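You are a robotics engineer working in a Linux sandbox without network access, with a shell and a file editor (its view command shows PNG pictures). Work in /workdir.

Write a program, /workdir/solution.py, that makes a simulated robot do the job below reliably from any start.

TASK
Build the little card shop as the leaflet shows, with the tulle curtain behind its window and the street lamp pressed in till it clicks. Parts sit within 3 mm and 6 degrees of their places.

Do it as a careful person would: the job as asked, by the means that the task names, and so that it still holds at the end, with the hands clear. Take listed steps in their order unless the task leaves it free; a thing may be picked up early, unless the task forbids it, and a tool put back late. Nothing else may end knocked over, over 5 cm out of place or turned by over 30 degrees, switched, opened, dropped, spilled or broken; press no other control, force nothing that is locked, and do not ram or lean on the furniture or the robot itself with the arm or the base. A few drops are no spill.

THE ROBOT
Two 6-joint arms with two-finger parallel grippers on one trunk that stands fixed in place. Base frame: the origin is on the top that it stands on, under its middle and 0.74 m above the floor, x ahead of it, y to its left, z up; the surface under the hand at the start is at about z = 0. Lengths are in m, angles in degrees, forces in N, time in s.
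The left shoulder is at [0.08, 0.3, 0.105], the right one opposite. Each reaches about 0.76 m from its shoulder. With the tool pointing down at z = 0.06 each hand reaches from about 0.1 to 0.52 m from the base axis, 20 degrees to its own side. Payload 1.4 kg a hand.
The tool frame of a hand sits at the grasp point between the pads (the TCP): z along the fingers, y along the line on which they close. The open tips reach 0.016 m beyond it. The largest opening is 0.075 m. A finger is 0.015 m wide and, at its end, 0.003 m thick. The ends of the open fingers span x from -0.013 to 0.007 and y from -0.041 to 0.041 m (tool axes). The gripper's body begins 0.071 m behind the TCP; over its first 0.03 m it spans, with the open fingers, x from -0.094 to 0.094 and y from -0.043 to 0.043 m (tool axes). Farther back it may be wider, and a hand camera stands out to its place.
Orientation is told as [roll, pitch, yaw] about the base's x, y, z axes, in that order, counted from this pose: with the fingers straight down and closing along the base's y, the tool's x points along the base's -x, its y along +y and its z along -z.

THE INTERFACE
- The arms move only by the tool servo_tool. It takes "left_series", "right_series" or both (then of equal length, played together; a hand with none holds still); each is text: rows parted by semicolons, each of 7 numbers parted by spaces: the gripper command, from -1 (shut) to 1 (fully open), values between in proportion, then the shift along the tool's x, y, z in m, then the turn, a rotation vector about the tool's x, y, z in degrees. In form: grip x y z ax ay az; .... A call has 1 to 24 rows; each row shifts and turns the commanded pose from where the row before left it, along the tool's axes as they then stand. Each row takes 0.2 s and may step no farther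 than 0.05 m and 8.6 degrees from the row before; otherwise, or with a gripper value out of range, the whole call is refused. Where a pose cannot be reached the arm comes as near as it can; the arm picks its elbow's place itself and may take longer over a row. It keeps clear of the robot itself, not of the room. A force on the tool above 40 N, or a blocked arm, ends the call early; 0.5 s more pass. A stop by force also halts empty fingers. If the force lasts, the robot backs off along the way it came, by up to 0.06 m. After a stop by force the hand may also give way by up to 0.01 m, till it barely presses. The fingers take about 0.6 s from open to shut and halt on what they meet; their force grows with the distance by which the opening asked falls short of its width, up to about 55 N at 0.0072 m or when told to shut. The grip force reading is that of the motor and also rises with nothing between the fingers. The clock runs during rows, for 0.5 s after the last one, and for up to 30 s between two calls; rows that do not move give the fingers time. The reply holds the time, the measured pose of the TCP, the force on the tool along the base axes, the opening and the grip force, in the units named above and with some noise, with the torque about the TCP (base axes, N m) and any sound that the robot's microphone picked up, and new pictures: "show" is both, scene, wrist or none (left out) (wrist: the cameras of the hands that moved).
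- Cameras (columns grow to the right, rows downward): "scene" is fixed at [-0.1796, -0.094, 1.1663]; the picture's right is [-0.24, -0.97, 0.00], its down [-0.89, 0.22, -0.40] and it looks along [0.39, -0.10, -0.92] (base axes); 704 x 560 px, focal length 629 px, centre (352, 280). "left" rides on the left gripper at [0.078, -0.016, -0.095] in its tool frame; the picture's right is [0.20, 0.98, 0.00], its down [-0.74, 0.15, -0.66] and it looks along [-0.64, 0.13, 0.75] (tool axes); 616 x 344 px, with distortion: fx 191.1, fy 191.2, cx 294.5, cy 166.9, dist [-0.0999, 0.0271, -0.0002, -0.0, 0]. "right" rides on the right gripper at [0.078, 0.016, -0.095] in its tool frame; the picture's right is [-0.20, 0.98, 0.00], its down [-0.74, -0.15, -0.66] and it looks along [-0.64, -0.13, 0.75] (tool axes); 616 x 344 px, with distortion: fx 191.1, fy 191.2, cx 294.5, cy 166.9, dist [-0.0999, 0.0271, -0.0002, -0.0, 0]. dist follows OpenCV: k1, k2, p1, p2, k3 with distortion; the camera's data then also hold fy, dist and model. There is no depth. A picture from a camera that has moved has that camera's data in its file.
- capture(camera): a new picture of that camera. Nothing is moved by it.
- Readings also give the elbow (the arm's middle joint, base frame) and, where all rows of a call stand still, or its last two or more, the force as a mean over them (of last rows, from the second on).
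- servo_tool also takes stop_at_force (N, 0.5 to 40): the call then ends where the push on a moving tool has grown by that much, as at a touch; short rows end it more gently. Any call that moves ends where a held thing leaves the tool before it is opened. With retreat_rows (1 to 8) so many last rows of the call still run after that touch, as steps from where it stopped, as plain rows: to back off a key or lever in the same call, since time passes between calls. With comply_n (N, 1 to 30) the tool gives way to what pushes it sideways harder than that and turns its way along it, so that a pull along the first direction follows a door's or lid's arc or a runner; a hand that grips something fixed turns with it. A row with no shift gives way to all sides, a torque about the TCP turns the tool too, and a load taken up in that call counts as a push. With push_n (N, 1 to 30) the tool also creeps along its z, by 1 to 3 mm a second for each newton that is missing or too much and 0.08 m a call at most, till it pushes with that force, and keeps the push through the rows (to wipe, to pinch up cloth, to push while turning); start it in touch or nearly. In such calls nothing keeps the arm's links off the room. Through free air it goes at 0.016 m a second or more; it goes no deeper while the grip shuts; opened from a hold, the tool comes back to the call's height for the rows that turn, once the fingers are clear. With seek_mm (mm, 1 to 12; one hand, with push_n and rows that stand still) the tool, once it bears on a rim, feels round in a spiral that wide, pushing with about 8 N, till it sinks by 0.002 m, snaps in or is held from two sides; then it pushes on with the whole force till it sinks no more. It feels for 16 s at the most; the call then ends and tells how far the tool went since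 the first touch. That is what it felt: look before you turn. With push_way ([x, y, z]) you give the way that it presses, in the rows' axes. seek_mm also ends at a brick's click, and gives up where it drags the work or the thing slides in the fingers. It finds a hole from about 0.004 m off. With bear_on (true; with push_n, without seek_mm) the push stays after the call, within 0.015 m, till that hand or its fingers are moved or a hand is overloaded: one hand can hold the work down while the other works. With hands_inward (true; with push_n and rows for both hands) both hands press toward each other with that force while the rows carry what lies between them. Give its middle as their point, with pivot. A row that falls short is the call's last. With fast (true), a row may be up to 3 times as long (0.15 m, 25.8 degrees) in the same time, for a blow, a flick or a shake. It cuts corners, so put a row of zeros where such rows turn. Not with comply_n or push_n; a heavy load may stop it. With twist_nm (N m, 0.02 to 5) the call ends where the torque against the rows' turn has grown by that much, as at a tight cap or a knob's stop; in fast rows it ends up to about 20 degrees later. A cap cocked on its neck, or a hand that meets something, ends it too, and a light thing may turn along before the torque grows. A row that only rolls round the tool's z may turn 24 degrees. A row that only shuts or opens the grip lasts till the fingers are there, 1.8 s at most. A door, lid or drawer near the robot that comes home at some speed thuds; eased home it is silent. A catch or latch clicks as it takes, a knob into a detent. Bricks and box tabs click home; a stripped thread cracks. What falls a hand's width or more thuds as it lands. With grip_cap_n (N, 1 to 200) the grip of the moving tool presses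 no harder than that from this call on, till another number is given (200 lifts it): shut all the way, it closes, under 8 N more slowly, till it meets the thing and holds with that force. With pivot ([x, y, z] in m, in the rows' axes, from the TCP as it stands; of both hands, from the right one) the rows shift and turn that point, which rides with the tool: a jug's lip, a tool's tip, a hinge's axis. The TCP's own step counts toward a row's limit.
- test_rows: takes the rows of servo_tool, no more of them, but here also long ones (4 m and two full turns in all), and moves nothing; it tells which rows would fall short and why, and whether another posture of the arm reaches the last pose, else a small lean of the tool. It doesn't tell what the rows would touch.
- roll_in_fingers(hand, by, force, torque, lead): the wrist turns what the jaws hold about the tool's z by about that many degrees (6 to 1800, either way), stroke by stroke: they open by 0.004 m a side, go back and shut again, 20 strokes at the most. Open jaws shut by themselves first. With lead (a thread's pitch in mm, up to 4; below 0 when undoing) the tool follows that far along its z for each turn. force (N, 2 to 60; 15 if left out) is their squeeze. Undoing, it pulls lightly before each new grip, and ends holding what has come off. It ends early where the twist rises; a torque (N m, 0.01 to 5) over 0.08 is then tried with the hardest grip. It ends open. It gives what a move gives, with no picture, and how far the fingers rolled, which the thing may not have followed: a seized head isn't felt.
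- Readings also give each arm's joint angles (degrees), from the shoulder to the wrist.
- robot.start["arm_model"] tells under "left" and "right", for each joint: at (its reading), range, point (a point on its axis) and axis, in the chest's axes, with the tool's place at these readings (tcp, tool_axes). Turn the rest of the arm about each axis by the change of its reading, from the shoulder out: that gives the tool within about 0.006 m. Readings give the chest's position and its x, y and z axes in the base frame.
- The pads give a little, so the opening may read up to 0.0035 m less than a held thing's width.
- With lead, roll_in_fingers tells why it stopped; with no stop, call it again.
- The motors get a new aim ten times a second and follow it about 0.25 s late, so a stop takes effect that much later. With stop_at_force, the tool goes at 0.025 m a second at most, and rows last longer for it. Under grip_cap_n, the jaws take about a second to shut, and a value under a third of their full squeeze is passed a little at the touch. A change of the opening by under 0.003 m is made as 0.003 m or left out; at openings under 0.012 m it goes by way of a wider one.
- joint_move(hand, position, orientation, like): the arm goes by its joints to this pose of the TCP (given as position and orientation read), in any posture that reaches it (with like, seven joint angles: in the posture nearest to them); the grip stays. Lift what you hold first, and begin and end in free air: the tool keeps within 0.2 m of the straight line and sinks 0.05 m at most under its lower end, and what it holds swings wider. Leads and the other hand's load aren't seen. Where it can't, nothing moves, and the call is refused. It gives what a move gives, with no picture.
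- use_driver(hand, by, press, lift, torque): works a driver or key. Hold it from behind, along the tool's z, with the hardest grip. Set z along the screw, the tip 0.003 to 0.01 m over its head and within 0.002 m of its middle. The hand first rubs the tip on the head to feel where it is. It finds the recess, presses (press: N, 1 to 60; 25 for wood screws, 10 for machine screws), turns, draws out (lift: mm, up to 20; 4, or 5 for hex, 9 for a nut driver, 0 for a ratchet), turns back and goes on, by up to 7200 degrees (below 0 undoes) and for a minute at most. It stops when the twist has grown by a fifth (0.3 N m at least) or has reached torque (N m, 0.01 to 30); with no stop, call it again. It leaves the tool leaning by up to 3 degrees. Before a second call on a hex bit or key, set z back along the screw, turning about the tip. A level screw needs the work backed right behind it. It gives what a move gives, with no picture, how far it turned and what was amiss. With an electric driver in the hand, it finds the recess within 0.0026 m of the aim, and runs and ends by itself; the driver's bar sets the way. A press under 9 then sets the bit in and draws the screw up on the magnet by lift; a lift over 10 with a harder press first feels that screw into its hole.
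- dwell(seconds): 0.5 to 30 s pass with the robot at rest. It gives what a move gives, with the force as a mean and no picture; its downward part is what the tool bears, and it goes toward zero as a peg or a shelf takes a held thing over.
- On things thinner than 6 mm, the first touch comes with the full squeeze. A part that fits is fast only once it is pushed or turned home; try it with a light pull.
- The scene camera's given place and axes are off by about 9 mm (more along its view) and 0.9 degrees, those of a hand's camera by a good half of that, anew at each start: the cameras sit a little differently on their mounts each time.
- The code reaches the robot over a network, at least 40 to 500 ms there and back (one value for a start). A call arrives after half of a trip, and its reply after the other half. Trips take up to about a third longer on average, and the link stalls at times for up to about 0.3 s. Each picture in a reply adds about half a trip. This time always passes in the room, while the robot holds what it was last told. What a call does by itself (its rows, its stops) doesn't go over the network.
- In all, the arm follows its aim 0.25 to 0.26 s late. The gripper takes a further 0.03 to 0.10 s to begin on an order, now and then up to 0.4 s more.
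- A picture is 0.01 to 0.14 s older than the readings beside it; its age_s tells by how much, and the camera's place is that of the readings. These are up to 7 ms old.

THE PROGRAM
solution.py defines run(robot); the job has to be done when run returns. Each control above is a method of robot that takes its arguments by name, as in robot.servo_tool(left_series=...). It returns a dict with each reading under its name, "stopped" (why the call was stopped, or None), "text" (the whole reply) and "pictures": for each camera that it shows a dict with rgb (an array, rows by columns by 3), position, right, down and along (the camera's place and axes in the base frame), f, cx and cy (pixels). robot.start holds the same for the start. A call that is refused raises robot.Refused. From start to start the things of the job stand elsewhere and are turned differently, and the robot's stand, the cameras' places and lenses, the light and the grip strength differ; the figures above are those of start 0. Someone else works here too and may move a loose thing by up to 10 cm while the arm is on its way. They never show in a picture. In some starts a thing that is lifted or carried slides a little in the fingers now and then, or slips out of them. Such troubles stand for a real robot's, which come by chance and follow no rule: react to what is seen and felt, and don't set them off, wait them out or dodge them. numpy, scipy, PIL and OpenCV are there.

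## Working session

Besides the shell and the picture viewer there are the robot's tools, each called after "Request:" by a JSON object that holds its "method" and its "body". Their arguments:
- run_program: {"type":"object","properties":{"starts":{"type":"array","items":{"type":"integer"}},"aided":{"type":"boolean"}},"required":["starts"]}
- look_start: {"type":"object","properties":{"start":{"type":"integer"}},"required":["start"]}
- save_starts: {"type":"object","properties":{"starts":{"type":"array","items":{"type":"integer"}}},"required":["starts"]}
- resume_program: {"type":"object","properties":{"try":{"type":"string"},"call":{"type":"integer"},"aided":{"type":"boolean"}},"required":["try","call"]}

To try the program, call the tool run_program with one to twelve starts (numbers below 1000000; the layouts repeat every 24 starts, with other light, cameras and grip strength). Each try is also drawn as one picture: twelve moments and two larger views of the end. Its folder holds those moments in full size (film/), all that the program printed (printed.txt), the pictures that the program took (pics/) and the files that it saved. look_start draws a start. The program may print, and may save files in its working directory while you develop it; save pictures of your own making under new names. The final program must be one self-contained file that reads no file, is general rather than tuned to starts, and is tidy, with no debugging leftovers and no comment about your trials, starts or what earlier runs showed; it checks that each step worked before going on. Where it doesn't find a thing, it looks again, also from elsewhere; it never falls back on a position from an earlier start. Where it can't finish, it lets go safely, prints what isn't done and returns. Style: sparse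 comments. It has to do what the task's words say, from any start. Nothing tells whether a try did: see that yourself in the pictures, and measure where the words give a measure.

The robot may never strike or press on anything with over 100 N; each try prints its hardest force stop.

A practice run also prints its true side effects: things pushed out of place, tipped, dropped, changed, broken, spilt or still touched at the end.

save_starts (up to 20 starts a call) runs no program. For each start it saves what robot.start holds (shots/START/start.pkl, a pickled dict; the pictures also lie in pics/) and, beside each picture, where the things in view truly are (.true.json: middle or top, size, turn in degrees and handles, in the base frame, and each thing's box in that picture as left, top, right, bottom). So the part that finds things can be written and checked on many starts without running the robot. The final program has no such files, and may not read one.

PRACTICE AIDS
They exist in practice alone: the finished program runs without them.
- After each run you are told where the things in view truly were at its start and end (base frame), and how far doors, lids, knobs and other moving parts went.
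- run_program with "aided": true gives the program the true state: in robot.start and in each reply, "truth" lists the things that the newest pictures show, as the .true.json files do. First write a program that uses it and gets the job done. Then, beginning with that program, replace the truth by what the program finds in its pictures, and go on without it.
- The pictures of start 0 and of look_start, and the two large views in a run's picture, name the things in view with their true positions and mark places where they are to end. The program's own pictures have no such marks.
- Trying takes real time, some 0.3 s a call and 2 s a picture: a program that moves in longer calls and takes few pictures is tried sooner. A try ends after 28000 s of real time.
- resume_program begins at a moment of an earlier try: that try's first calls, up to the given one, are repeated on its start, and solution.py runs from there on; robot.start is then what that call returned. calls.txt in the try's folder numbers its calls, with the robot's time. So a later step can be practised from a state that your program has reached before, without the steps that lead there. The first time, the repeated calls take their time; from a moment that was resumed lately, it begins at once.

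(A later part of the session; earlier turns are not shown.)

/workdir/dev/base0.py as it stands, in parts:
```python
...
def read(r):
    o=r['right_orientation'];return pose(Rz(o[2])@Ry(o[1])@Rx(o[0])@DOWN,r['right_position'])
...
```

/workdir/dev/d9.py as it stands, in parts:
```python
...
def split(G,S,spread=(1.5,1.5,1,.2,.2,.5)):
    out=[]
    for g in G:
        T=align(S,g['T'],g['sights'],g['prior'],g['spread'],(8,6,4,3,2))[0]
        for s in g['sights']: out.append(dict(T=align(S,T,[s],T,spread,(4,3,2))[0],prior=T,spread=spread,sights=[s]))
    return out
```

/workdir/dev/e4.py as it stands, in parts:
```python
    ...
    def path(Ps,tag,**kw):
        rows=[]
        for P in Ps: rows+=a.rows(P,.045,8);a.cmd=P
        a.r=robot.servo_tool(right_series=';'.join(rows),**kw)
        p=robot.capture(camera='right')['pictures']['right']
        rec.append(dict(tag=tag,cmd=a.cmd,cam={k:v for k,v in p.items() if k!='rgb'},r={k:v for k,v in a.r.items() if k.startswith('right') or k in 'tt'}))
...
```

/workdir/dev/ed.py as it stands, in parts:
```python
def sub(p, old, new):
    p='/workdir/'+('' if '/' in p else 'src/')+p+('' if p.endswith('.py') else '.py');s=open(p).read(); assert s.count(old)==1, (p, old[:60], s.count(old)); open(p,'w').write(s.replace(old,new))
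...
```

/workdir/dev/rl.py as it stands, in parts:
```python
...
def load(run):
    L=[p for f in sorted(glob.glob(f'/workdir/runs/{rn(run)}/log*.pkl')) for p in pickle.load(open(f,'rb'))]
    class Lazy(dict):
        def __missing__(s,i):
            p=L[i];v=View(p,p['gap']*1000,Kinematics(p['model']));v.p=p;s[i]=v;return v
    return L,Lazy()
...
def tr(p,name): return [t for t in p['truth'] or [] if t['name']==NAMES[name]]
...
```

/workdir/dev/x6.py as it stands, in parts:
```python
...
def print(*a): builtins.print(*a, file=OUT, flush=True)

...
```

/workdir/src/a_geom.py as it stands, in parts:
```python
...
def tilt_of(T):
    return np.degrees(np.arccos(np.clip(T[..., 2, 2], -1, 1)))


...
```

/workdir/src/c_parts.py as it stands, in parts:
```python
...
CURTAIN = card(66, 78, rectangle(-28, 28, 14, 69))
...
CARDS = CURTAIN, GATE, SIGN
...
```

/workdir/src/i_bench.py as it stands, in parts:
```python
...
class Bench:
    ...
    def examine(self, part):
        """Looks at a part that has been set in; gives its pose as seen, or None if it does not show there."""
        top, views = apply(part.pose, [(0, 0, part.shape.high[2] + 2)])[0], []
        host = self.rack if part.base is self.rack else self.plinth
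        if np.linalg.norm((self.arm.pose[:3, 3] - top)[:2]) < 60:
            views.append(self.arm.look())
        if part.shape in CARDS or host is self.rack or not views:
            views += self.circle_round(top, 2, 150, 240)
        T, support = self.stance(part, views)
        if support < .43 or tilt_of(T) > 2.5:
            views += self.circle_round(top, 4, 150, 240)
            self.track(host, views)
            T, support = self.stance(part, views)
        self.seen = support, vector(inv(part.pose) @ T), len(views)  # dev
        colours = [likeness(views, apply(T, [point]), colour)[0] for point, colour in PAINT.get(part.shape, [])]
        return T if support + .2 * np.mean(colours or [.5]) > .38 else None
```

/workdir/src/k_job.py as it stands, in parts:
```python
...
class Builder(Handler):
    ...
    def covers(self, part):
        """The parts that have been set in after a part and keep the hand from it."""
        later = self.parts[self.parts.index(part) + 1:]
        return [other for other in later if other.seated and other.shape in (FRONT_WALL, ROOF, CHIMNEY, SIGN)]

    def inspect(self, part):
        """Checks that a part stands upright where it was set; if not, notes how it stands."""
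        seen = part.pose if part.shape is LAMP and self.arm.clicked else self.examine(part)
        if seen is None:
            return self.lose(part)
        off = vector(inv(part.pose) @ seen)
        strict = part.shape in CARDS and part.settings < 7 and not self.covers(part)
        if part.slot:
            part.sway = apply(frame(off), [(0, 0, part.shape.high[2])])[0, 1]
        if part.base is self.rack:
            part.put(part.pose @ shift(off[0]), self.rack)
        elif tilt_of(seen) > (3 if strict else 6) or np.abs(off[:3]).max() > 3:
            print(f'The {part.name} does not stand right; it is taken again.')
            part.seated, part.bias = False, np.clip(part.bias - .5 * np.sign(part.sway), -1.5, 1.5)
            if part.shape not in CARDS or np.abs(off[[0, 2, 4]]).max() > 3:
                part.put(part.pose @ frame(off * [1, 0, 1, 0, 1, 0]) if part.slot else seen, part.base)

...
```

View /tmp/o.png

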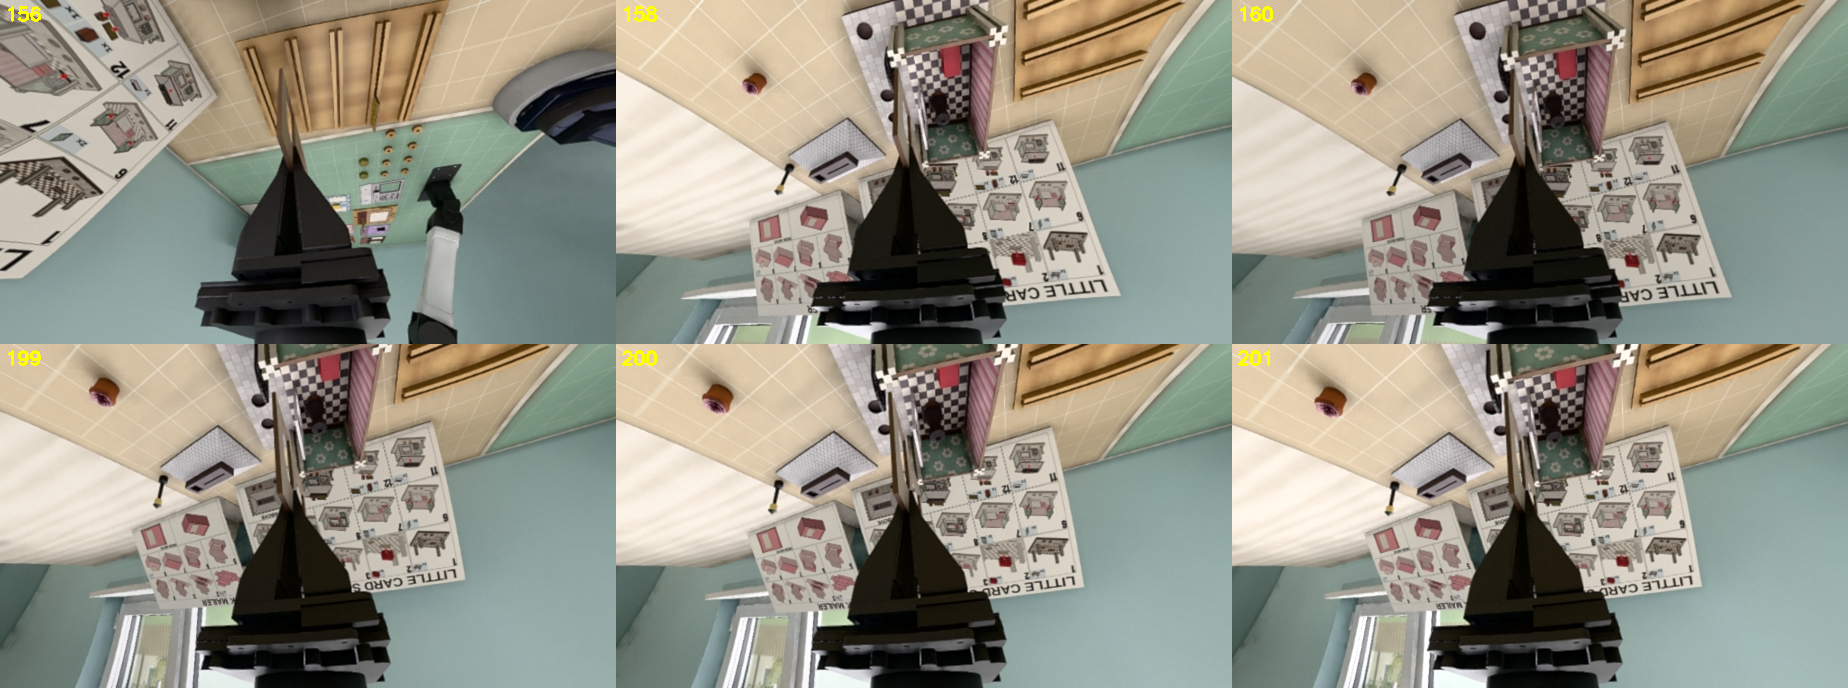

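```bash
cd /workdir && for s in 91 95; do tail -n 3 runs/064_start$s/dev.txt | cut -c1-200; tail -n 3 runs/064_start$s/printed.txt; ls runs/064_start$s/pics | wc -l; done; cat > dev/tmp/c1.py <<'E'
import sys,re;sys.path.insert(0,'/workdir/dev')
from rl import *
name=sys.argv[1]
for d in sorted(glob.glob('/workdir/runs/05[4679]_*')+glob.glob('/workdir/runs/06[0345-9]*')+glob.glob('/workdir/runs/07*')):
    r=d.split('/')[-1]
    if len(sys.argv)>2 and r[:3]<sys.argv[2]: continue
    try: L=pickle.load(open(d+'/log.pkl','rb')) if False else load(r)[0]
    except Exception as e: continue
    txt=open(d+'/dev.txt').read();out=[]
    ms=list(re.finditer(r' examine %s ([\d.]+) \[(.*?)\] TRUE \[(.*?)\] tilt (\d+) pic (\d+) (\d+)\n(The %s does)?'%(name,name),txt))
    for m in ms:
        s=[float(x) for x in m[2].split()];t=[float(x) for x in m[3].split()]
        out.append('%s%.1f/%.1f'%('x' if m[7] else '',s[3],t[1])+'(%s)'%m[4])
    if not ms: continue
    first=[int(m[5]) for m in ms if not m[7]]
    hist=[]
    for p in L[first[0] if first else 0:]:
        for t in tr(p,name):
            if not hist or hist[-1]!=t['tilt']: hist.append(t['tilt'])
    print(r[:3]+r[9:],' '.join(o for o in out if not o.endswith('(11)')),'| n11=%d |'%sum(o.endswith('(11)') for o in out),[int(h) for h in hist])
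E
python dev/tmp/c1.py curtain
```

```text
   search right pot 0.84 0.51 tilt 0
   search lamp 0.72 0.56 tilt 0
   search chimney 0.70 0.70 tilt 0
46
   search right pot 0.83 0.64 tilt 0
   search lamp 0.66 0.74 tilt 0
   search chimney 0.73 0.73 tilt 0
52
05457 0.2/0.7(0) -1.5/-0.3(0) 1.3/-0.3(0) | n11=1 | [0, 11, 0, 11]
05458 1.9/1.2(1) -1.0/0.2(0) 0.6/0.2(0) | n11=0 | [1, 0]
05460 0.6/-0.0(0) 0.5/0.3(0) 1.2/0.3(0) | n11=0 | [0]
05461 0.7/0.5(0) -1.7/-0.0(0) -0.1/-1.0(0) | n11=0 | [0]
05462 x-4.2/-3.2(5) x3.4/3.1(4) -1.2/-0.3(1) 0.7/-0.3(0) 1.5/-0.3(0) | n11=1 | [1, 0]
05463 0.3/-0.2(0) | n11=1 | [0]
05464 -0.6/0.9(0) 0.2/-0.5(0) 0.8/-0.5(0) | n11=0 | [0]
05465 2.2/0.1(1) 1.5/-0.9(0) -0.4/0.1(0) | n11=0 | [1, 0]
05666 x-8.0/-40.0(90) x-3.3/-40.0(90) x-7.2/-40.0(90) x-5.5/-40.0(90) x-6.8/-40.0(90) x-4.0/-40.0(90) -2.6/-40.0(90) x-10.1/-40.0(90) -3.4/-40.0(90) -1.6/-40.0(90) -2.2/-40.0(90) | n11=0 | [90]
05667 0.7/0.7(1) -1.0/0.2(0) -0.2/0.2(0) -1.4/0.2(0) 1.0/0.2(0) | n11=6 | [1, 0, 5, 11, 0, 11, 0, 11, 0]
05769 0.8/0.1(0) -0.6/0.6(0) 1.1/0.6(0) | n11=0 | [0]
05770 -0.8/-0.7(1) -1.6/0.2(0) 0.9/1.1(0) | n11=0 | [1, 0]
05771 -0.3/0.3(1) -1.9/-0.1(0) -0.3/-0.1(0) | n11=0 | [1, 0]
05772 0.2/-0.0(0) 1.2/-0.0(0) 1.3/0.2(0) | n11=0 | [0]
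05773 2.1/0.0(0) -0.2/0.0(0) 0.1/0.0(0) | n11=0 | [0]
05774 -1.3/-0.5(1) 0.3/0.5(0) 0.3/0.5(0) | n11=0 | [1, 0]
05775 0.3/0.3(1) 0.0/0.3(0) 0.1/0.3(0) | n11=1 | [1, 0]
05910 1.5/-0.3(1) -0.3/-0.3(1) -0.0/-0.3(0) -0.2/-0.3(0) | n11=0 | [1, 0]
05911 0.8/1.0(1) -0.1/0.5(0) 0.6/0.5(0) | n11=0 | [1, 0]
05912 -0.3/0.4(0) -0.6/-0.3(0) -0.2/-0.2(0) -0.6/-0.2(0) -0.3/-0.2(0) | n11=3 | [0]
0597 -1.6/-0.5(1) -2.0/0.4(0) 1.1/0.5(0) -1.6/0.0(0) -0.1/0.0(0) -0.1/0.0(0) | n11=1 | [1, 0]
0598 -1.0/0.7(0) 1.8/0.7(0) 1.7/0.7(0) -0.1/0.7(0) | n11=0 | [0]
0599 0.8/0.7(0) 0.9/-0.3(0) 0.6/-0.3(0) | n11=0 | [0]
06076 -0.3/0.8(0) -1.4/0.8(0) -1.0/0.3(0) | n11=0 | [0]
06077 1.2/1.1(1) 1.2/0.1(0) -0.7/0.1(0) | n11=2 | [1, 0]
06078 -1.0/-1.0(1) 0.1/0.0(0) -1.6/0.0(0) | n11=0 | [1, 0]
06079 x3.8/2.9(5) 1.2/0.5(1) -0.2/0.5(1) -1.0/-1.1(1) -1.4/-1.1(1) 0.5/-0.1(0) | n11=2 | [1, 2, 11, 0, 1, 0]
06080 1.6/0.7(1) 0.1/0.7(0) 0.9/-0.3(0) | n11=1 | [1, 0]
06081 -1.2/-0.2(0) 0.8/0.7(0) 1.0/0.7(0) | n11=4 | [0]
06082 1.7/0.9(1) -1.1/-0.1(0) -0.6/-0.1(0) | n11=0 | [1, 0]
06083 0.0/0.1(0) -0.2/0.1(0) -0.6/0.2(0) | n11=0 | [0]
06313 -0.3/1.4(1) -0.7/1.0(1) 0.6/0.0(0) -0.9/0.0(0) 0.2/0.0(0) | n11=1 | [1, 2, 11, 0, 1, 0]
06314 -1.8/1.0(1) -0.9/0.0(0) -1.4/0.0(0) -0.8/0.0(0) | n11=1 | [1, 0]
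06315 -0.6/-0.7(0) 0.4/-0.7(0) 1.0/0.3(0) 1.2/0.3(0) | n11=1 | [0]
06316 0.7/0.7(0) 0.6/0.7(1) -1.7/0.7(1) 0.2/0.5(0) | n11=1 | [0, 11, 0, 1, 0]
06484 -1.2/-0.8(1) 1.3/-0.2(0) 0.8/-0.2(0) -0.5/-0.2(0) | n11=1 | [1, 0]
06485 0.4/0.0(0) x4.7/-2.0(4) 0.7/-0.5(1) -0.9/-0.5(1) -1.5/0.5(0) | n11=2 | [0, 11, 0, 11, 0, 4, 0, 1, 0]
06486 -0.8/0.8(0) 0.7/0.3(0) 0.6/0.3(0) | n11=2 | [0]
06487 1.0/0.1(0) 1.2/0.1(0) 1.7/0.1(0) | n11=0 | [0]
06488 x3.6/1.9(4) -2.5/-2.0(3) -2.7/-2.9(4) -2.7/-1.5(3) -0.7/-1.5(3) | n11=2 | [3, 4, 5, 11, 0, 3, 11]
06489 -0.4/-0.4(0) -1.9/0.1(0) -0.9/0.1(0) | n11=1 | [0]
06490 x3.3/1.9(4) -0.7/-0.1(0) 0.3/0.3(0) -1.4/-0.7(0) | n11=3 | [0]
06492 0.2/0.5(0) 1.0/-0.5(0) 1.6/0.0(0) | n11=0 | [0]
06493 -0.1/0.6(0) -1.0/0.2(0) 1.0/-0.2(0) | n11=0 | [0]
06494 -0.1/-0.2(0) 0.1/0.2(0) 0.4/0.2(0) | n11=1 | [0]
```

```bash
cd /workdir && for s in 88 89 90 91 92 93 94 95; do echo $s $(stat -c '%y' runs/064_start$s/dev.txt runs/064_start$s/printed.txt $(ls runs/064_start$s/pics/* | sed -n '1p;$p') | cut -c12-19); done; ls runs/064_start91/pics | tail -3; ls runs/064_start95/pics | tail -3; cat runs/064_start95/dev.txt | head; dmesg 2>/dev/null | tail -5; uptime; head -12 runs/064_start94/dev.txt; head -30 src/a_geom.py
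```

```text
88 02:12:34 01:19:55 00:00:00 00:00:00
89 01:59:46 01:19:31 00:00:00 00:00:00
90 02:19:40 01:19:54 00:00:00 00:00:00
91 01:21:35 01:19:32 00:00:00 00:00:00
92 02:00:28 01:19:43 00:00:00 00:00:00
93 02:09:27 01:19:55 00:00:00 00:00:00
94 02:08:50 01:19:42 00:00:00 00:00:00
95 01:21:00 01:19:32 00:00:00 00:00:00
052_right.png
055_right.json
055_right.png
058_right.png
061_right.json
061_right.png
   search rack 0.51 0.55 tilt 0
   search roof 0.85 0.73 tilt 0
   search counter 0.58 0.70 tilt 0
   search dress form 0.67 0.58 tilt 0
   search left pot 0.80 0.67 tilt 0
   search right pot 0.83 0.64 tilt 0
   search lamp 0.66 0.74 tilt 0
   search chimney 0.73 0.73 tilt 0
 02:22:10 up  5:29,  0 users,  load average: 0.32, 0.39, 2.07
   search rack 0.49 0.47 tilt 0
   search roof 0.76 0.60 tilt 0
   search counter 0.72 0.60 tilt 0
   search dress form 0.66 0.66 tilt 0
   search left pot 0.86 0.53 tilt 0
   search right pot 0.81 0.49 tilt 0
   search lamp 0.62 0.61 tilt 0
   search chimney 0.81 0.63 tilt 0
   locate rack 22 0.48 [ 326.8  -260.67    0.45  -90.17]
   locate counter 24 0.55 [  20.03 -792.45    0.27   37.08]
   locate dress form 26 0.55 [ 180.07 -729.66    1.02    0.  ]
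   locate left pot 28 0.67 [ 109.2  -533.67   -0.08   -0.  ]
"""Builds the little card shop with the right arm and its hand camera.

Lengths are in mm and angles in degrees; poses are 4x4 matrices.
"""
import contextlib
import functools
import itertools
import math
import re

import cv2
import numpy as np
from scipy.optimize import least_squares
from scipy.spatial import cKDTree
from scipy.spatial.transform import Rotation


# ---------------------------------------------------------------- poses

EYE = np.eye(4)


def shift(x=0., y=0., z=0.):
    x, y, z = np.broadcast_arrays(x, y, z)
    T = np.tile(np.eye(4), x.shape + (1, 1))
    T[..., :3, 3] = np.stack([x, y, z], -1)
    return T


def turn(axis, angle):
```

```bash
cd /workdir && python - <<'E'
import sys;sys.path.insert(0,'dev')
from ed import *
sub('k_job','''        strict = part.shape in CARDS and part.settings < 7 and not self.covers(part)
''','''        # A card that leans at all is not wedged fast and will topple in time.
        strict = part.shape in CARDS and part.settings < 10 and not self.covers(part)
        most = 6 if not strict else 2.2 if part.shape is CURTAIN else 3
''')
sub('k_job',"tilt_of(seen) > (3 if strict else 6)","tilt_of(seen) > most")
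sub('i_bench',"support < .43 or tilt_of(T) > 2.5","support < .43 or tilt_of(T) > 1.8")
E
sed -n 1,/^def\ fit\(/p src/d_view.py; cat src/b_shape.py; sed -n 1,47p dev/hook.py
```

```text
# ---------------------------------------------------------------- pictures

def sample(image, uv):
    flat = uv.reshape(-1, 2).astype(np.float32)
    rows = np.pad(flat, ((0, 1024 - len(flat) % 1024), (0, 0))).reshape(-1, 1024, 2)
    out = cv2.remap(image, rows, None, cv2.INTER_LINEAR, borderMode=cv2.BORDER_REPLICATE)
    return out.reshape((-1,) + image.shape[2:])[:len(flat)].reshape(uv.shape[:-1] + image.shape[2:])


def steepest(image):
    return np.percentile(np.hypot(*np.gradient(image)), 99.5) + 1e-3


class View:
    """One picture of the hand camera."""

    def __init__(self, picture, gap, model):
        self.rgb = picture['rgb'].astype(np.float32)
        self.grey = self.rgb.mean(2)
        self.light = (self.rgb / 255) ** 2.2
        self.sharpness = steepest(self.grey) / steepest(cv2.GaussianBlur(self.grey, (0, 0), 1.5))
        self.focal = np.array([picture['f'], picture.get('fy', picture['f'])])
        self.centre = np.array([picture['cx'], picture['cy']])
        self.dist = np.asarray(picture.get('dist', np.zeros(5)))
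        told = shift(*np.asarray(picture['position']) * 1000)
        told[:3, :3] = np.transpose([picture['right'], picture['down'], picture['along']])
        self.q = MOTORS.joints(frame(vector(told)) @ inv(MOUNT))
        self.gap, self.board, self.tints, self.fields = gap, None, None, {}
        self.place(model)

    def place(self, model):
        self.shoulder, *_, self.hand = model.links(self.q)
        self.camera = self.hand @ model.mount
        self.fingers = hand_shape(round(self.gap)), self.hand

    def warp(self, xy):
        k1, k2, p1, p2, k3 = self.dist
        x, y = xy[..., 0], xy[..., 1]
        r = np.minimum(x * x + y * y, 6)
        gain = 1 + r * (k1 + r * (k2 + r * k3))
        return np.stack([x * gain + 2 * p1 * x * y + p2 * (r + 2 * x * x),
                         y * gain + 2 * p2 * x * y + p1 * (r + 2 * y * y)], -1)

    def pixel(self, X):
        """Pixels of points in the camera's frame."""
        xy = np.clip(X[..., :2] / np.maximum(X[..., 2:], 1e-3), -9, 9)
        return np.where(X[..., 2:] > 5, self.warp(xy) * self.focal + self.centre, -99)

    def ray(self, uv):
        xy = seen = (uv - self.centre) / self.focal
        for _ in range(15):
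            xy = xy + .8 * (seen - self.warp(xy))
        return np.concatenate([xy, np.ones_like(xy[..., :1])], -1)

    def inside(self, uv, border=3):
        return ((uv > border) & (uv < np.array(self.grey.shape[::-1]) - 1 - border)).all(-1)

    def on_plane(self, uv, z):
        d = self.ray(uv) @ self.camera[:3, :3].T
        return self.camera[:3, 3] + d * (z - self.camera[2, 3]) / np.minimum(d[..., 2:], -1e-3)

    def hidden(self, X, screens, grow=1.):
        """Which of the world points X lie behind one of the (shape, pose) screens."""
        out = np.zeros(len(X), bool)
        for shape, T in screens:
            local = apply(inv(T), np.vstack([self.camera[:3, 3], X]))
            out |= shape.hides(local[0], local[1:], grow)
        return out

    def outline(self, shape, T, screens=()):
        """Points on the edges of a shape that can be seen from here, and their directions."""
        eye = (inv(T) @ self.camera)[:3, 3]
        front = ((eye - shape.points) * shape.normals).sum(-1) > 0
        k = np.flatnonzero((front[0] != front[1]) | (front[0] & shape.sharp))
        k = k[self.inside(self.pixel(apply(inv(self.camera) @ T, shape.points[k])))]
        k = k[~shape.hides(eye, shape.points[k], -.1)]
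        k = k[~self.hidden(apply(T, shape.points[k]), screens)]
        return shape.points[k], shape.along[k]

    def project_edges(self, T, points, along):
        """Pixel, normal and length in the picture of each piece of edge."""
        T = inv(self.camera) @ T
        uv = self.pixel(apply(T, points))
        way = self.pixel(apply(T, points + along)) - uv
        return uv, unit(way[..., ::-1] * [1, -1]), np.linalg.norm(way, axis=-1)

    def edge_field(self, blur):
        """Each pixel's edge as a vector at twice its angle, of length 1 on a clear edge's crest."""
        if blur not in self.fields:
            gy, gx = np.gradient(cv2.GaussianBlur(self.light ** .4, (0, 0), blur), axis=(0, 1))
            crest = cv2.dilate((gx * gx + gy * gy).sum(2), np.ones((2 * round(2 * blur) + 1,) * 2))
            field = np.dstack([(gx * gx - gy * gy).sum(2), 2 * (gx * gy).sum(2)])
            self.fields[blur] = field / (crest + (.025 / blur) ** 2)[..., None]
        return self.fields[blur]

    def find_edges(self, uv, normal, reach):
        """Offset along each normal of the likeliest edge, and its contrast from 0 to 1."""
        steps = np.arange(-reach - 1.5, reach + 1.6, .5)
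        line = uv[:, None] + normal[:, None] * steps[:, None]
        side = normal[:, None, ::-1] * [.7, -.7]
        light = sum(sample(self.light, line + k * side) for k in (-1, 0, 1)) / 3
        light = (light[:, :-2] + 2 * light[:, 1:-1] + light[:, 2:]) / 4
        scale = (light.mean(1, keepdims=True) + .01) ** .6
        slope = np.linalg.norm((light[:, 2:] - light[:, :-2]) / scale, axis=2)
        a, b, c, at = slope[:, :-2], slope[:, 1:-1], slope[:, 2:], steps[3:-3]
        contrast = np.where((b >= a) & (b > c), b * b / (b * b + (.05 * self.sharpness) ** 2), 0)
        best = (contrast * np.exp(-(at / reach) ** 2)).argmax(1)
        a, b, c, contrast = (x[np.arange(len(uv)), best] for x in (a, b, c, contrast))
        return at[best] + .25 * np.clip((c - a) / (2 * b - a - c + 1e-9), -1, 1), contrast


def score_poses(shape, T, poses, sights, blur=.7):
    """How well a shape's outline, as it shows at T, lies on edges at each of the poses near T."""
    score, total = np.zeros(len(poses)), 5.
    for view, carrier, screens in sights:
        points, along = view.outline(shape, carrier @ T, screens)
        k = slice(None, None, len(points) // 150 + 1)
        uv, normal, length = view.project_edges(carrier @ poses, points[k], along[k] * k.step)
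        (a, b), (x, y) = np.moveaxis(sample(view.edge_field(blur), uv), -1, 0), np.moveaxis(normal, -1, 0)
        length = np.median(length, 0)
        score += (a * (x * x - y * y) + 2 * b * x * y).clip(-.2) @ length
        total += length.sum()
    return score / total


def align(shape, T, sights, prior, spread, reaches=(4, 2.5, 1.5), about=np.eye(4)):
    """Fits a shape's pose to edges in pictures.

    Each sight is (view, carrier, screens), with the shape at carrier @ T. The fit is drawn
    toward the pose prior by the spread of the six coordinates of the shape's frame about.
    Gives the pose and the share of the outline that lies on an edge.
    """
    nudges, support = frame(.05 * np.eye(6)), 0.
    for reach in reaches:
        rows = []
        for view, carrier, screens in sights:
            points, along = view.outline(shape, carrier @ T, screens)
            if len(points):
                uv, normal, length = view.project_edges(carrier @ T, points, along)
                moved = view.pixel(apply(inv(view.camera) @ carrier @ T @ nudges, points))
                rows.append(np.c_[((moved - uv) * normal).sum(-1).T / .05,
                                  np.transpose(view.find_edges(uv, normal, reach)), length])
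        if not rows:
            return T, 0.
        rows = np.vstack(rows)
        J, (offset, contrast, length) = rows[:, :6], rows[:, 6:].T
        off = vector(inv(prior @ about) @ T @ about)
        P = (vector(inv(prior @ about) @ T @ nudges @ about) - off).T / .05 / np.reshape(spread, (6, 1))
        step = np.zeros(6)
        for scale in np.array([1, .6, .4, .3, .3]) * reach:
            weight = contrast * length / (1 + ((offset - J @ step) / scale) ** 2) ** 2
            step = np.linalg.solve(J.T * weight @ J + P.T @ P, J.T * weight @ offset - P.T @ (off / spread))
        T = T @ frame(step)
        support = (contrast * (np.abs(offset - J @ step) < .7)) @ length / (length.sum() + 5)
    return T, support


def fit(shape, T, sights, ranges, spread, blur=.7, about=np.eye(4)):


# ---------------------------------------------------------------- shapes

def box(x0, x1, y0, y1, z0, z1):
    return np.array([oblong(x0, x1, y0, y1, z) for z in (z0, z1)])


def oblong(x0, x1, y0, y1, z):
    return np.array([(x0, y0, z), (x1, y0, z), (x1, y1, z), (x0, y1, z)], float)


def circle(r, z, x=0., y=0., sides=24):
    a = np.arange(sides) * 2 * np.pi / sides
    return np.stack([x + r * np.cos(a), y + r * np.sin(a), z + 0 * a], -1)


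def lathe(*profile):
    return np.array([circle(r, z) for r, z in profile])


def upright(outline, y):
    return np.array([(x, y, z) for x, z in outline], float)


def panel(outline, thickness=3.):
    return np.array([upright(outline, y) for y in (thickness / 2, -thickness / 2)])


class Shape:
    """Solids lofted through convex rings, and marks (closed outlines) on their faces."""

    def __init__(self, lofts, marks=(), step=1.5):
        edges, self.pieces, self.lofts, self.marks = [], [], lofts, marks
        for rings in lofts:
            beside = np.roll(rings, -1, 1)
            sides = unit(np.cross(beside[1:] - rings[:-1], rings[1:] - beside[:-1]))
            axis = unit(np.cross(rings[0] - rings[0].mean(0), beside[0] - rings[0]).sum(0))
            cap = np.tile(axis, (1, rings.shape[1], 1))
            faces = np.concatenate([-cap, sides, cap])
            edges.append(np.concatenate([rings, beside, faces[:-1], faces[1:]], -1))
            edges.append(np.concatenate([rings[:-1], rings[1:], np.roll(sides, 1, 1), sides], -1))
            for low, high, n in zip(rings, rings[1:], sides):
                if (high[0] - low[0]) @ axis > .01:
                    n, corners = np.vstack([n, -axis, axis]), np.vstack([low, high])
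                    middle = corners.mean(0)
                    self.pieces.append((n, (corners @ n.T).max(0), middle,
                                        np.linalg.norm(corners - middle, axis=1).max()))
        for outline, normal in marks:
            n = np.tile(normal, (len(outline), 1))
            edges.append(np.hstack([outline, np.roll(outline, -1, 0), n, n]))
        marked = sum(len(outline) for outline, _ in marks)
        a, b, n1, n2 = np.split(np.vstack([e.reshape(-1, 12) for e in edges]), 4, 1)
        sharp = ((n1 * n2).sum(1) < .8) | (np.arange(len(a)) >= len(a) - marked)
        length = np.linalg.norm(b - a, axis=1)
        count = np.ceil(length / step).astype(int)
        k = np.repeat(np.arange(len(a)), count)
        t = np.concatenate([(np.arange(c) + .5) / max(c, 1) for c in count])
        self.points = a[k] + (b - a)[k] * t[:, None]
        self.along = (b - a)[k] / count[k, None]
        self.normals, self.sharp = np.stack([n1[k], n2[k]]), sharp[k]
        self.corners = np.vstack([rings.reshape(-1, 3) for rings in lofts])
        self.low, self.high = self.corners.min(0), self.corners.max(0)
        self.middle = (self.low + self.high) / 2
        solid = np.vstack([self.corners, self.points[k < len(a) - marked]])
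        self.hull = solid[np.unique(np.round(solid / 4), axis=0, return_index=True)[1]]

    def depth(self, eye, X, grow):
        """How far along the sight lines from the eye to X the shape is met, as a share of them."""
        ray = X - eye
        length = np.linalg.norm(ray, axis=1)
        ray, met = ray / length[:, None], length.copy()
        for n, d, middle, radius in self.pieces:
            ahead = np.clip(ray @ (middle - eye), 0, length)
            k = np.flatnonzero(np.linalg.norm(eye + ray * ahead[:, None] - middle, axis=1)
                               < radius + 2 * abs(grow))
            rate = ray[k] @ n.T + 1e-12
            t = (d + grow - n @ eye) / rate
            enter = np.where(rate < 0, t, 0).max(1)
            met[k] = np.where(enter < np.minimum(np.where(rate > 0, t, 1e9).min(1), met[k]), enter, met[k])
        return met / length

    def hides(self, eye, X, grow):
        return self.depth(eye, X, grow) < 1

    def distance(self, X, limit=30.):
        out = np.full(X.shape[:-1], limit, float)
        near = ((X > self.low - limit) & (X < self.high + limit)).all(-1)
        if near.any():
            X = X[near].T
            out[near] = np.min([(n @ X - d[:, None]).max(0) for n, d, _, _ in self.pieces], 0)
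        return np.minimum(out, limit)


def joined(placed):
    """One shape from (shape, pose) pairs."""
    if len(placed) == 1:
        return placed[0][0]
    return Shape([apply(T, rings) for shape, T in placed for rings in shape.lofts],
                 [(apply(T, outline), T[:3, :3] @ n) for shape, T in placed for outline, n in shape.marks], step=3)


def separation(shape, poses, obstacles):
    """Least distance between a shape at each of the poses and the (shape, pose) obstacles."""
    out = np.full(len(poses), 30.)
    for other, T in obstacles:
        local = inv(T) @ poses
        corners = apply(local, shape.corners)
        near = np.flatnonzero(((corners.max(1) > other.low - 30) & (corners.min(1) < other.high + 30)).all(1))
        for k in (near[i:i + 40] for i in range(0, len(near), 40)):
            out[k] = np.min([out[k], other.distance(apply(local[k], shape.hull)).min(1),
                             shape.distance(apply(inv(local[k]), other.hull)).min(1)], 0)
    return out


# ================================================================ dev
import pickle, time
np.set_printoptions(precision=2, suppress=True, linewidth=170)
LOG = []; TAG = ['']; TRUTH = {}
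NAMES = {'counter': 'little shop counter', 'dress form': 'little dress form', 'lamp': 'little street lamp', 'roof': 'lattice roof',
         'chimney': 'brick chimney', 'left pot': 'little rose pot', 'right pot': 'little rose pot', 'curtain': 'tulle curtain',
         'rear wall': 'striped rear wall', 'left wall': 'short side wall', 'right wall': 'short side wall', 'gate': 'arched gate',
         'front wall': 'shop front wall', 'sign': 'roof sign', 'plinth': 'shop plinth'}
B = [None]


def note_truth(r):
    d = {}
    for t in r.get('truth') or []:
        T = shift(t['centre'][0] * 1000, t['centre'][1] * 1000, t['foot_top_z'][0] * 1000) @ turn('z', t['yaw'])
        if not any(np.linalg.norm(T - U) < 3 for U, _ in d.get(t['name'], [])):
            d.setdefault(t['name'], []).append((T, t))
    TRUTH.update(d)
    return d


def _look(self):
    r = self.robot.capture(camera='right'); p = dict(r['pictures']['right']); note_truth(r); b = B[0]
    v = View(p, self.gap, self.model); v.index = len(LOG)
    p.update(tag=TAG[0], gap=self.gap / 1000, truth=r.get('truth'), q=self.q, aim=self.aim, model=self.model.values,
             things={t.name: (t.pose, t.local if t is b.load else None) for t in [b.plinth, b.rack] + b.parts if t.local is not None and (t.base is not b.rack or b.rack.local is not None)}, n=COUNT[0], site=b.site.pose if b.load else None, shown=getattr(b, 'shown', None))
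    LOG.append(p)
    return v
Arm.look = _look


def true_in_plinth(name, near=None):
    P = TRUTH['shop plinth'][0][0]
    l = [(vector(inv(P) @ T)[[0, 1, 2, 5]], t['tilt']) for T, t in TRUTH.get(NAMES[name], [])]
    return l if near is None or not l else min(l, key=lambda x: np.linalg.norm(x[0][:2] - near[:2, 3]))


def extra(r):
    return [l[:230] for l in r['text'].split('\n') if not l.startswith(('left', 'chest', 'right_', 't:', 'truth', 'right joints'))]


CALLS = []; STATES = {}; RESUME = None; COUNT = [0]


class Spy:
```

```bash
cd /workdir && cat mk.sh && ls src dev dev/tmp && wc -l src/* && diff -r /tmp/src_ctx16 src | head -300
```

```text
#!/bin/bash
cd /workdir
if [ $# = 0 ]; then cat src/[a-y]_*.py | grep -v '# dev$' > solution.py; else cat src/[a-y]_*.py "$@" > solution.py; fi
python -c "import solution" && wc -l solution.py
dev:
_state.py
base0.py
cam0.py
d9.py
e1.py
e2.py
e3.py
e4.py
e5.py
ed.py
hook.py
inj.sh
lib.py
off.py
resume.py
rl.py
sheet.py
sum.py
tmp
x1.py
x10.py
x11.py
x12.py
x13.py
x14.py
x15.py
x16.py
x17.py
x2.py
x3.py
x4.py
x5.py
x6.py
x7.py
x8.py
x9.py

dev/tmp:
c1.py
c2.py
cl.py
d4.py
d5.py
d6.py
e0.py
e1.py
e2.py
e3.py
e4.py
e5.py
f1.py
f2.py
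f3.py
f4.py
f5.py
f6.py
f7.py
g0.py
g1.py
k1.py
k2.py
l1.py
p1.py
p2.py
p3.py
p4.py
r1.py
r2.py
s1.py
t1.py
t2.py
t3.py
v1.py
v2.py
v3.py
v4.py
v5.py
v6.py
w0.py
w1.py
w2.py
z1.py

src:
a_geom.py
b_shape.py
c_parts.py
d_view.py
e_board.py
e_search.py
f_calib.py
g_arm.py
h_plan.py
i_bench.py
j_build.py
k_job.py
   178 src/a_geom.py
   113 src/b_shape.py
   207 src/c_parts.py
   211 src/d_view.py
   142 src/e_board.py
    60 src/e_search.py
    28 src/f_calib.py
   236 src/g_arm.py
    71 src/h_plan.py
   332 src/i_bench.py
   284 src/j_build.py
   295 src/k_job.py
  2157 total
diff -r /tmp/src_ctx16/a_geom.py src/a_geom.py
80a81,84
> def on_head(T):
>     return tilt_of(T) > 135
> 
> 
diff -r /tmp/src_ctx16/c_parts.py src/c_parts.py
103a104,109
> def resting(shape, R):
>     """The pose of a shape that is turned by R and rests on the table with its middle over the origin."""
>     corners = apply(R, shape.corners)
>     return shift(*-(corners.min(0) + corners.max(0))[:2] / 2, -corners[:, 2].min()) @ R
> 
> 
105,110c111,112
<     """The ways in which a shape rests with its middle over the origin, upright first."""
<     out = [EYE]
<     for R in FALLEN.get(shape, [[]])[0]:
<         corners = apply(R, shape.corners)
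<         out.append(shift(*-(corners.min(0) + corners.max(0))[:2] / 2, -corners[:, 2].min()) @ R)
<     return out
---
>     """The ways in which a shape can rest, upright first."""
>     return [EYE] + [resting(shape, R) for R in FALLEN.get(shape, [[]])[0]]
diff -r /tmp/src_ctx16/g_arm.py src/g_arm.py
88,91c88,92
<     def falls_short(self, route, way):
<         """Asks the robot whether its own body bars a way that begins at the end of a route."""
<         route = route[np.linspace(0, len(route) - 1, 10).astype(int)]
<         rows = servo_rows(np.vstack([self.aim, route, way[-14:] - self.sag]), self.opening)
---
>     def falls_short(self, route, way, margin):
>         """Asks the robot whether its own body comes within a margin of barring a way at the end of a route."""
>         route, hands = route[np.linspace(0, len(route) - 1, 10).astype(int)], self.model.pose(way[-14:])
>         hands[:, :2, 3] += margin * unit(BASE[:2] - hands[:, :2, 3])
>         rows = servo_rows(np.vstack([self.aim, route, self.model.joints(hands) - self.sag]), self.opening)
diff -r /tmp/src_ctx16/i_bench.py src/i_bench.py
13a14,18
> def enough(thing, support):
>     """Tells whether an outline is supported well enough; the rack's and a fallen pot's show but poorly."""
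>     return support > (.3 if thing.shape is RACK or thing.shape is POT and thing.dropped else .39)
> 
> 
232,233c237
<         there = support > (.3 if thing is self.rack else .39)
<         if there:
---
>         if enough(thing, support):
235c239
<         return there
---
>         return enough(thing, support)
254,256c258,261
<             (marks, colour), flipped = TOP_MARKS[part.shape], T @ shift(z=part.shape.high[2]) @ ON_HEAD
<             T = max(T, self.match(part, flipped, views, 4.5, 0)[0],
<                     key=lambda T: likeness(views, apply(T, marks), colour).sum())
---
>             marks, colour = TOP_MARKS[part.shape]
>             fits = [self.match(part, U, views, 4.5, 0) for U in (T, T @ shift(z=part.shape.high[2]) @ ON_HEAD)]
>             print('   ends', [(round(tilt_of(f[0])), round(f[1], 2), likeness(views, apply(f[0], marks), colour).mean().round(3)) for f in fits])  # dev
>             T, _ = max(fits, key=lambda f: f[1] + 3 * likeness(views, apply(f[0], marks), colour).mean() - on_head(f[0]) / 15)
258c263
<         return support > .39
---
>         return enough(part, support)
321c326
<         if support < .43 or tilt_of(T) > 2.5:
---
>         if support < .43 or tilt_of(T) > 1.8:
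diff -r /tmp/src_ctx16/j_build.py src/j_build.py
74c74
<         goal = arm.model.pose(way[-1])
---
>         goal, sag = arm.model.pose(way[-1]), arm.sag
80a81
>             arm.sag = sag
106c107
<         if part.base is None and in_sight and self.match(part, part.pose, views[-1:], 4.5, 4.5)[1] < .44:
---
>         if not part.base and in_sight and not enough(part, self.match(part, part.pose, views[-1:], 4.5, 4.5)[1] - .05):
212c213
<         enough = {ROOF: 4.3, LAMP: 3.9}.get(part.shape, 5.2 if site.depth < 10 else 6.3)
---
>         needed = {ROOF: 4.3, LAMP: 3.9}.get(part.shape, 5.2 if site.depth < 10 else 6.3)
216c217
<             if sunk > enough:
---
>             if sunk > needed:
diff -r /tmp/src_ctx16/k_job.py src/k_job.py
44c44,45
<         laden = Space(arm.model, around, breadth + max(play, 11), (part.shape, inv(grasp)))
---
>         # A part that has fallen may well lie against something.
>         laden = Space(arm.model, around, breadth + max(play, 11), None if play and part.dropped else (part.shape, inv(grasp)))
51,52d51
<             if from_base(hand) > 200:
<                 return 0
55a55,56
>         if from_base(hand) > 200:
>             return 0
58c59
<         return 20 * arm.falls_short(route, way[::-1])
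---
>         return sum(cost * arm.falls_short(route, way[::-1], margin) for cost, margin in ((12, 0), (5, 4), (3, 8)))
87c88
<         upright, *lying = attitudes(part.shape)
---
>         lying = [resting(part.shape, turn('y', 105))] if on_head(part.pose) else attitudes(part.shape)[1:]
89c90
<         poses += [turn('z', yaw) @ A for A in lying if tilt_of(A) < 135 for yaw in (0, 180, 90, 270)]
---
>         poses += [turn('z', yaw) @ A for A in lying if not on_head(A) for yaw in (0, 180, 90, 270)]
102c103
<             if cost + 3 < best[0]:
---
>             if cost + 3 < best[0] and not on_head(start):
159c160,162
<         strict = part.shape in CARDS and part.settings < 7 and not self.covers(part)
---
>         # A card that leans at all is not wedged fast and will topple in time.
>         strict = part.shape in CARDS and part.settings < 10 and not self.covers(part)
>         most = 6 if not strict else 2.2 if part.shape is CURTAIN else 3
164c167
<         elif tilt_of(seen) > (3 if strict else 6) or np.abs(off[:3]).max() > 3:
---
>         elif tilt_of(seen) > most or np.abs(off[:3]).max() > 3:
181c184
<                 part.seated = site is self.site and site.host is part.home.host
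---
>                 part.seated = site is self.site and site.host is part.home.host and part.shape is not POT
253c256
<                 if troubles.count(part) > 6:
---
>                 if troubles.count(part) > 9:
```

```bash
cd /workdir && python dev/sum.py 064 2>&1 | cut -c1-400 | head -80; df -h /workdir | tail -1; du -sh runs
```

```text
start84 counter x4 | BAD curtain [1, 7, 0] t11 | The curtain redo | slid rear wall[-0.25 5. -1.25] | T:roof: the roof is not where it was. | The sign redo | The shop is built. | t 1626.4 MB 354 cpu 156
start85 BAD curtain [0, 7, 0] t11 | The curtain redo | BAD curtain [0, 7, 0] t11 | The curtain redo | BAD curtain [0, -2, 0] t4 | The curtain redo | slid front wall[ 0.25 1.75 -2.25] | The shop is built. | t 1487.4 MB 360 cpu 152
start86 BAD curtain [0, 7, 0] t11 | The curtain redo | BAD curtain [0, 6, 0] t11 | The curtain redo | The shop is built. | t 1590.0 MB 344 cpu 188
start87 The sign redo | The shop is built. | t 1368.0 MB 354 cpu 145
start88 BAD curtain [-1, 2, 0] t4 | The curtain redo | BAD curtain [-1, -6, 0] t11 | The curtain redo | BAD curtain [0, -3, 0] t4 | front wall x8 | T:front wall: stopped in row 9 (right hand): the force on the tool changed by as much as w | BAD curtain [-1, -7, 0] t11 | The curtain redo | T:front wall: stopped in row 9 (right hand): the force on the tool changed by as much as w | T:front wall: sto
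start89 BAD curtain [0, 6, 0] t11 | The curtain redo | The shop is built. | t 1238.4 MB 351 cpu 148
start90 T:counter: the counter is not where it was. | curtain x18 | T:curtain: it would not go in. | curtain x17 | slid curtain[-1.5 -4. -9. ] | T:curtain: it would not go in. | slid curtain[2. 1.5 6.5] | BAD curtain [-1, 6, 0] t11 | The curtain redo | BAD curtain [0, 2, 0] t4 | The curtain redo | BAD curtain [0, 7, 0] t11 | The curtain redo | BAD curtain [0, -7, 0] t11 | The curtain redo | right 
start91 
start92 slid left wall[-0.5 4.25 -0.25] | front wall x6 | slid front wall[ 0.25 -1.5 1.75] | The shop is built. | t 1248.3 MB 341 cpu 147
start93 front wall x10 | The shop is built. | t 1849.3 MB 359 cpu 153
start94 BAD curtain [0, -6, 0] t11 | The curtain redo | right wall x4 | T:right pot: the right pot is not where it was. | right pot x12 | slid right pot[ 1. 12.5 -5. ] | BAD right pot [1, -7, -2] t105 | The shop is built. | t 1820.8 MB 363 cpu 179
start95 
/dev/vda        252G   19G   63G  23% /
16G	runs
```

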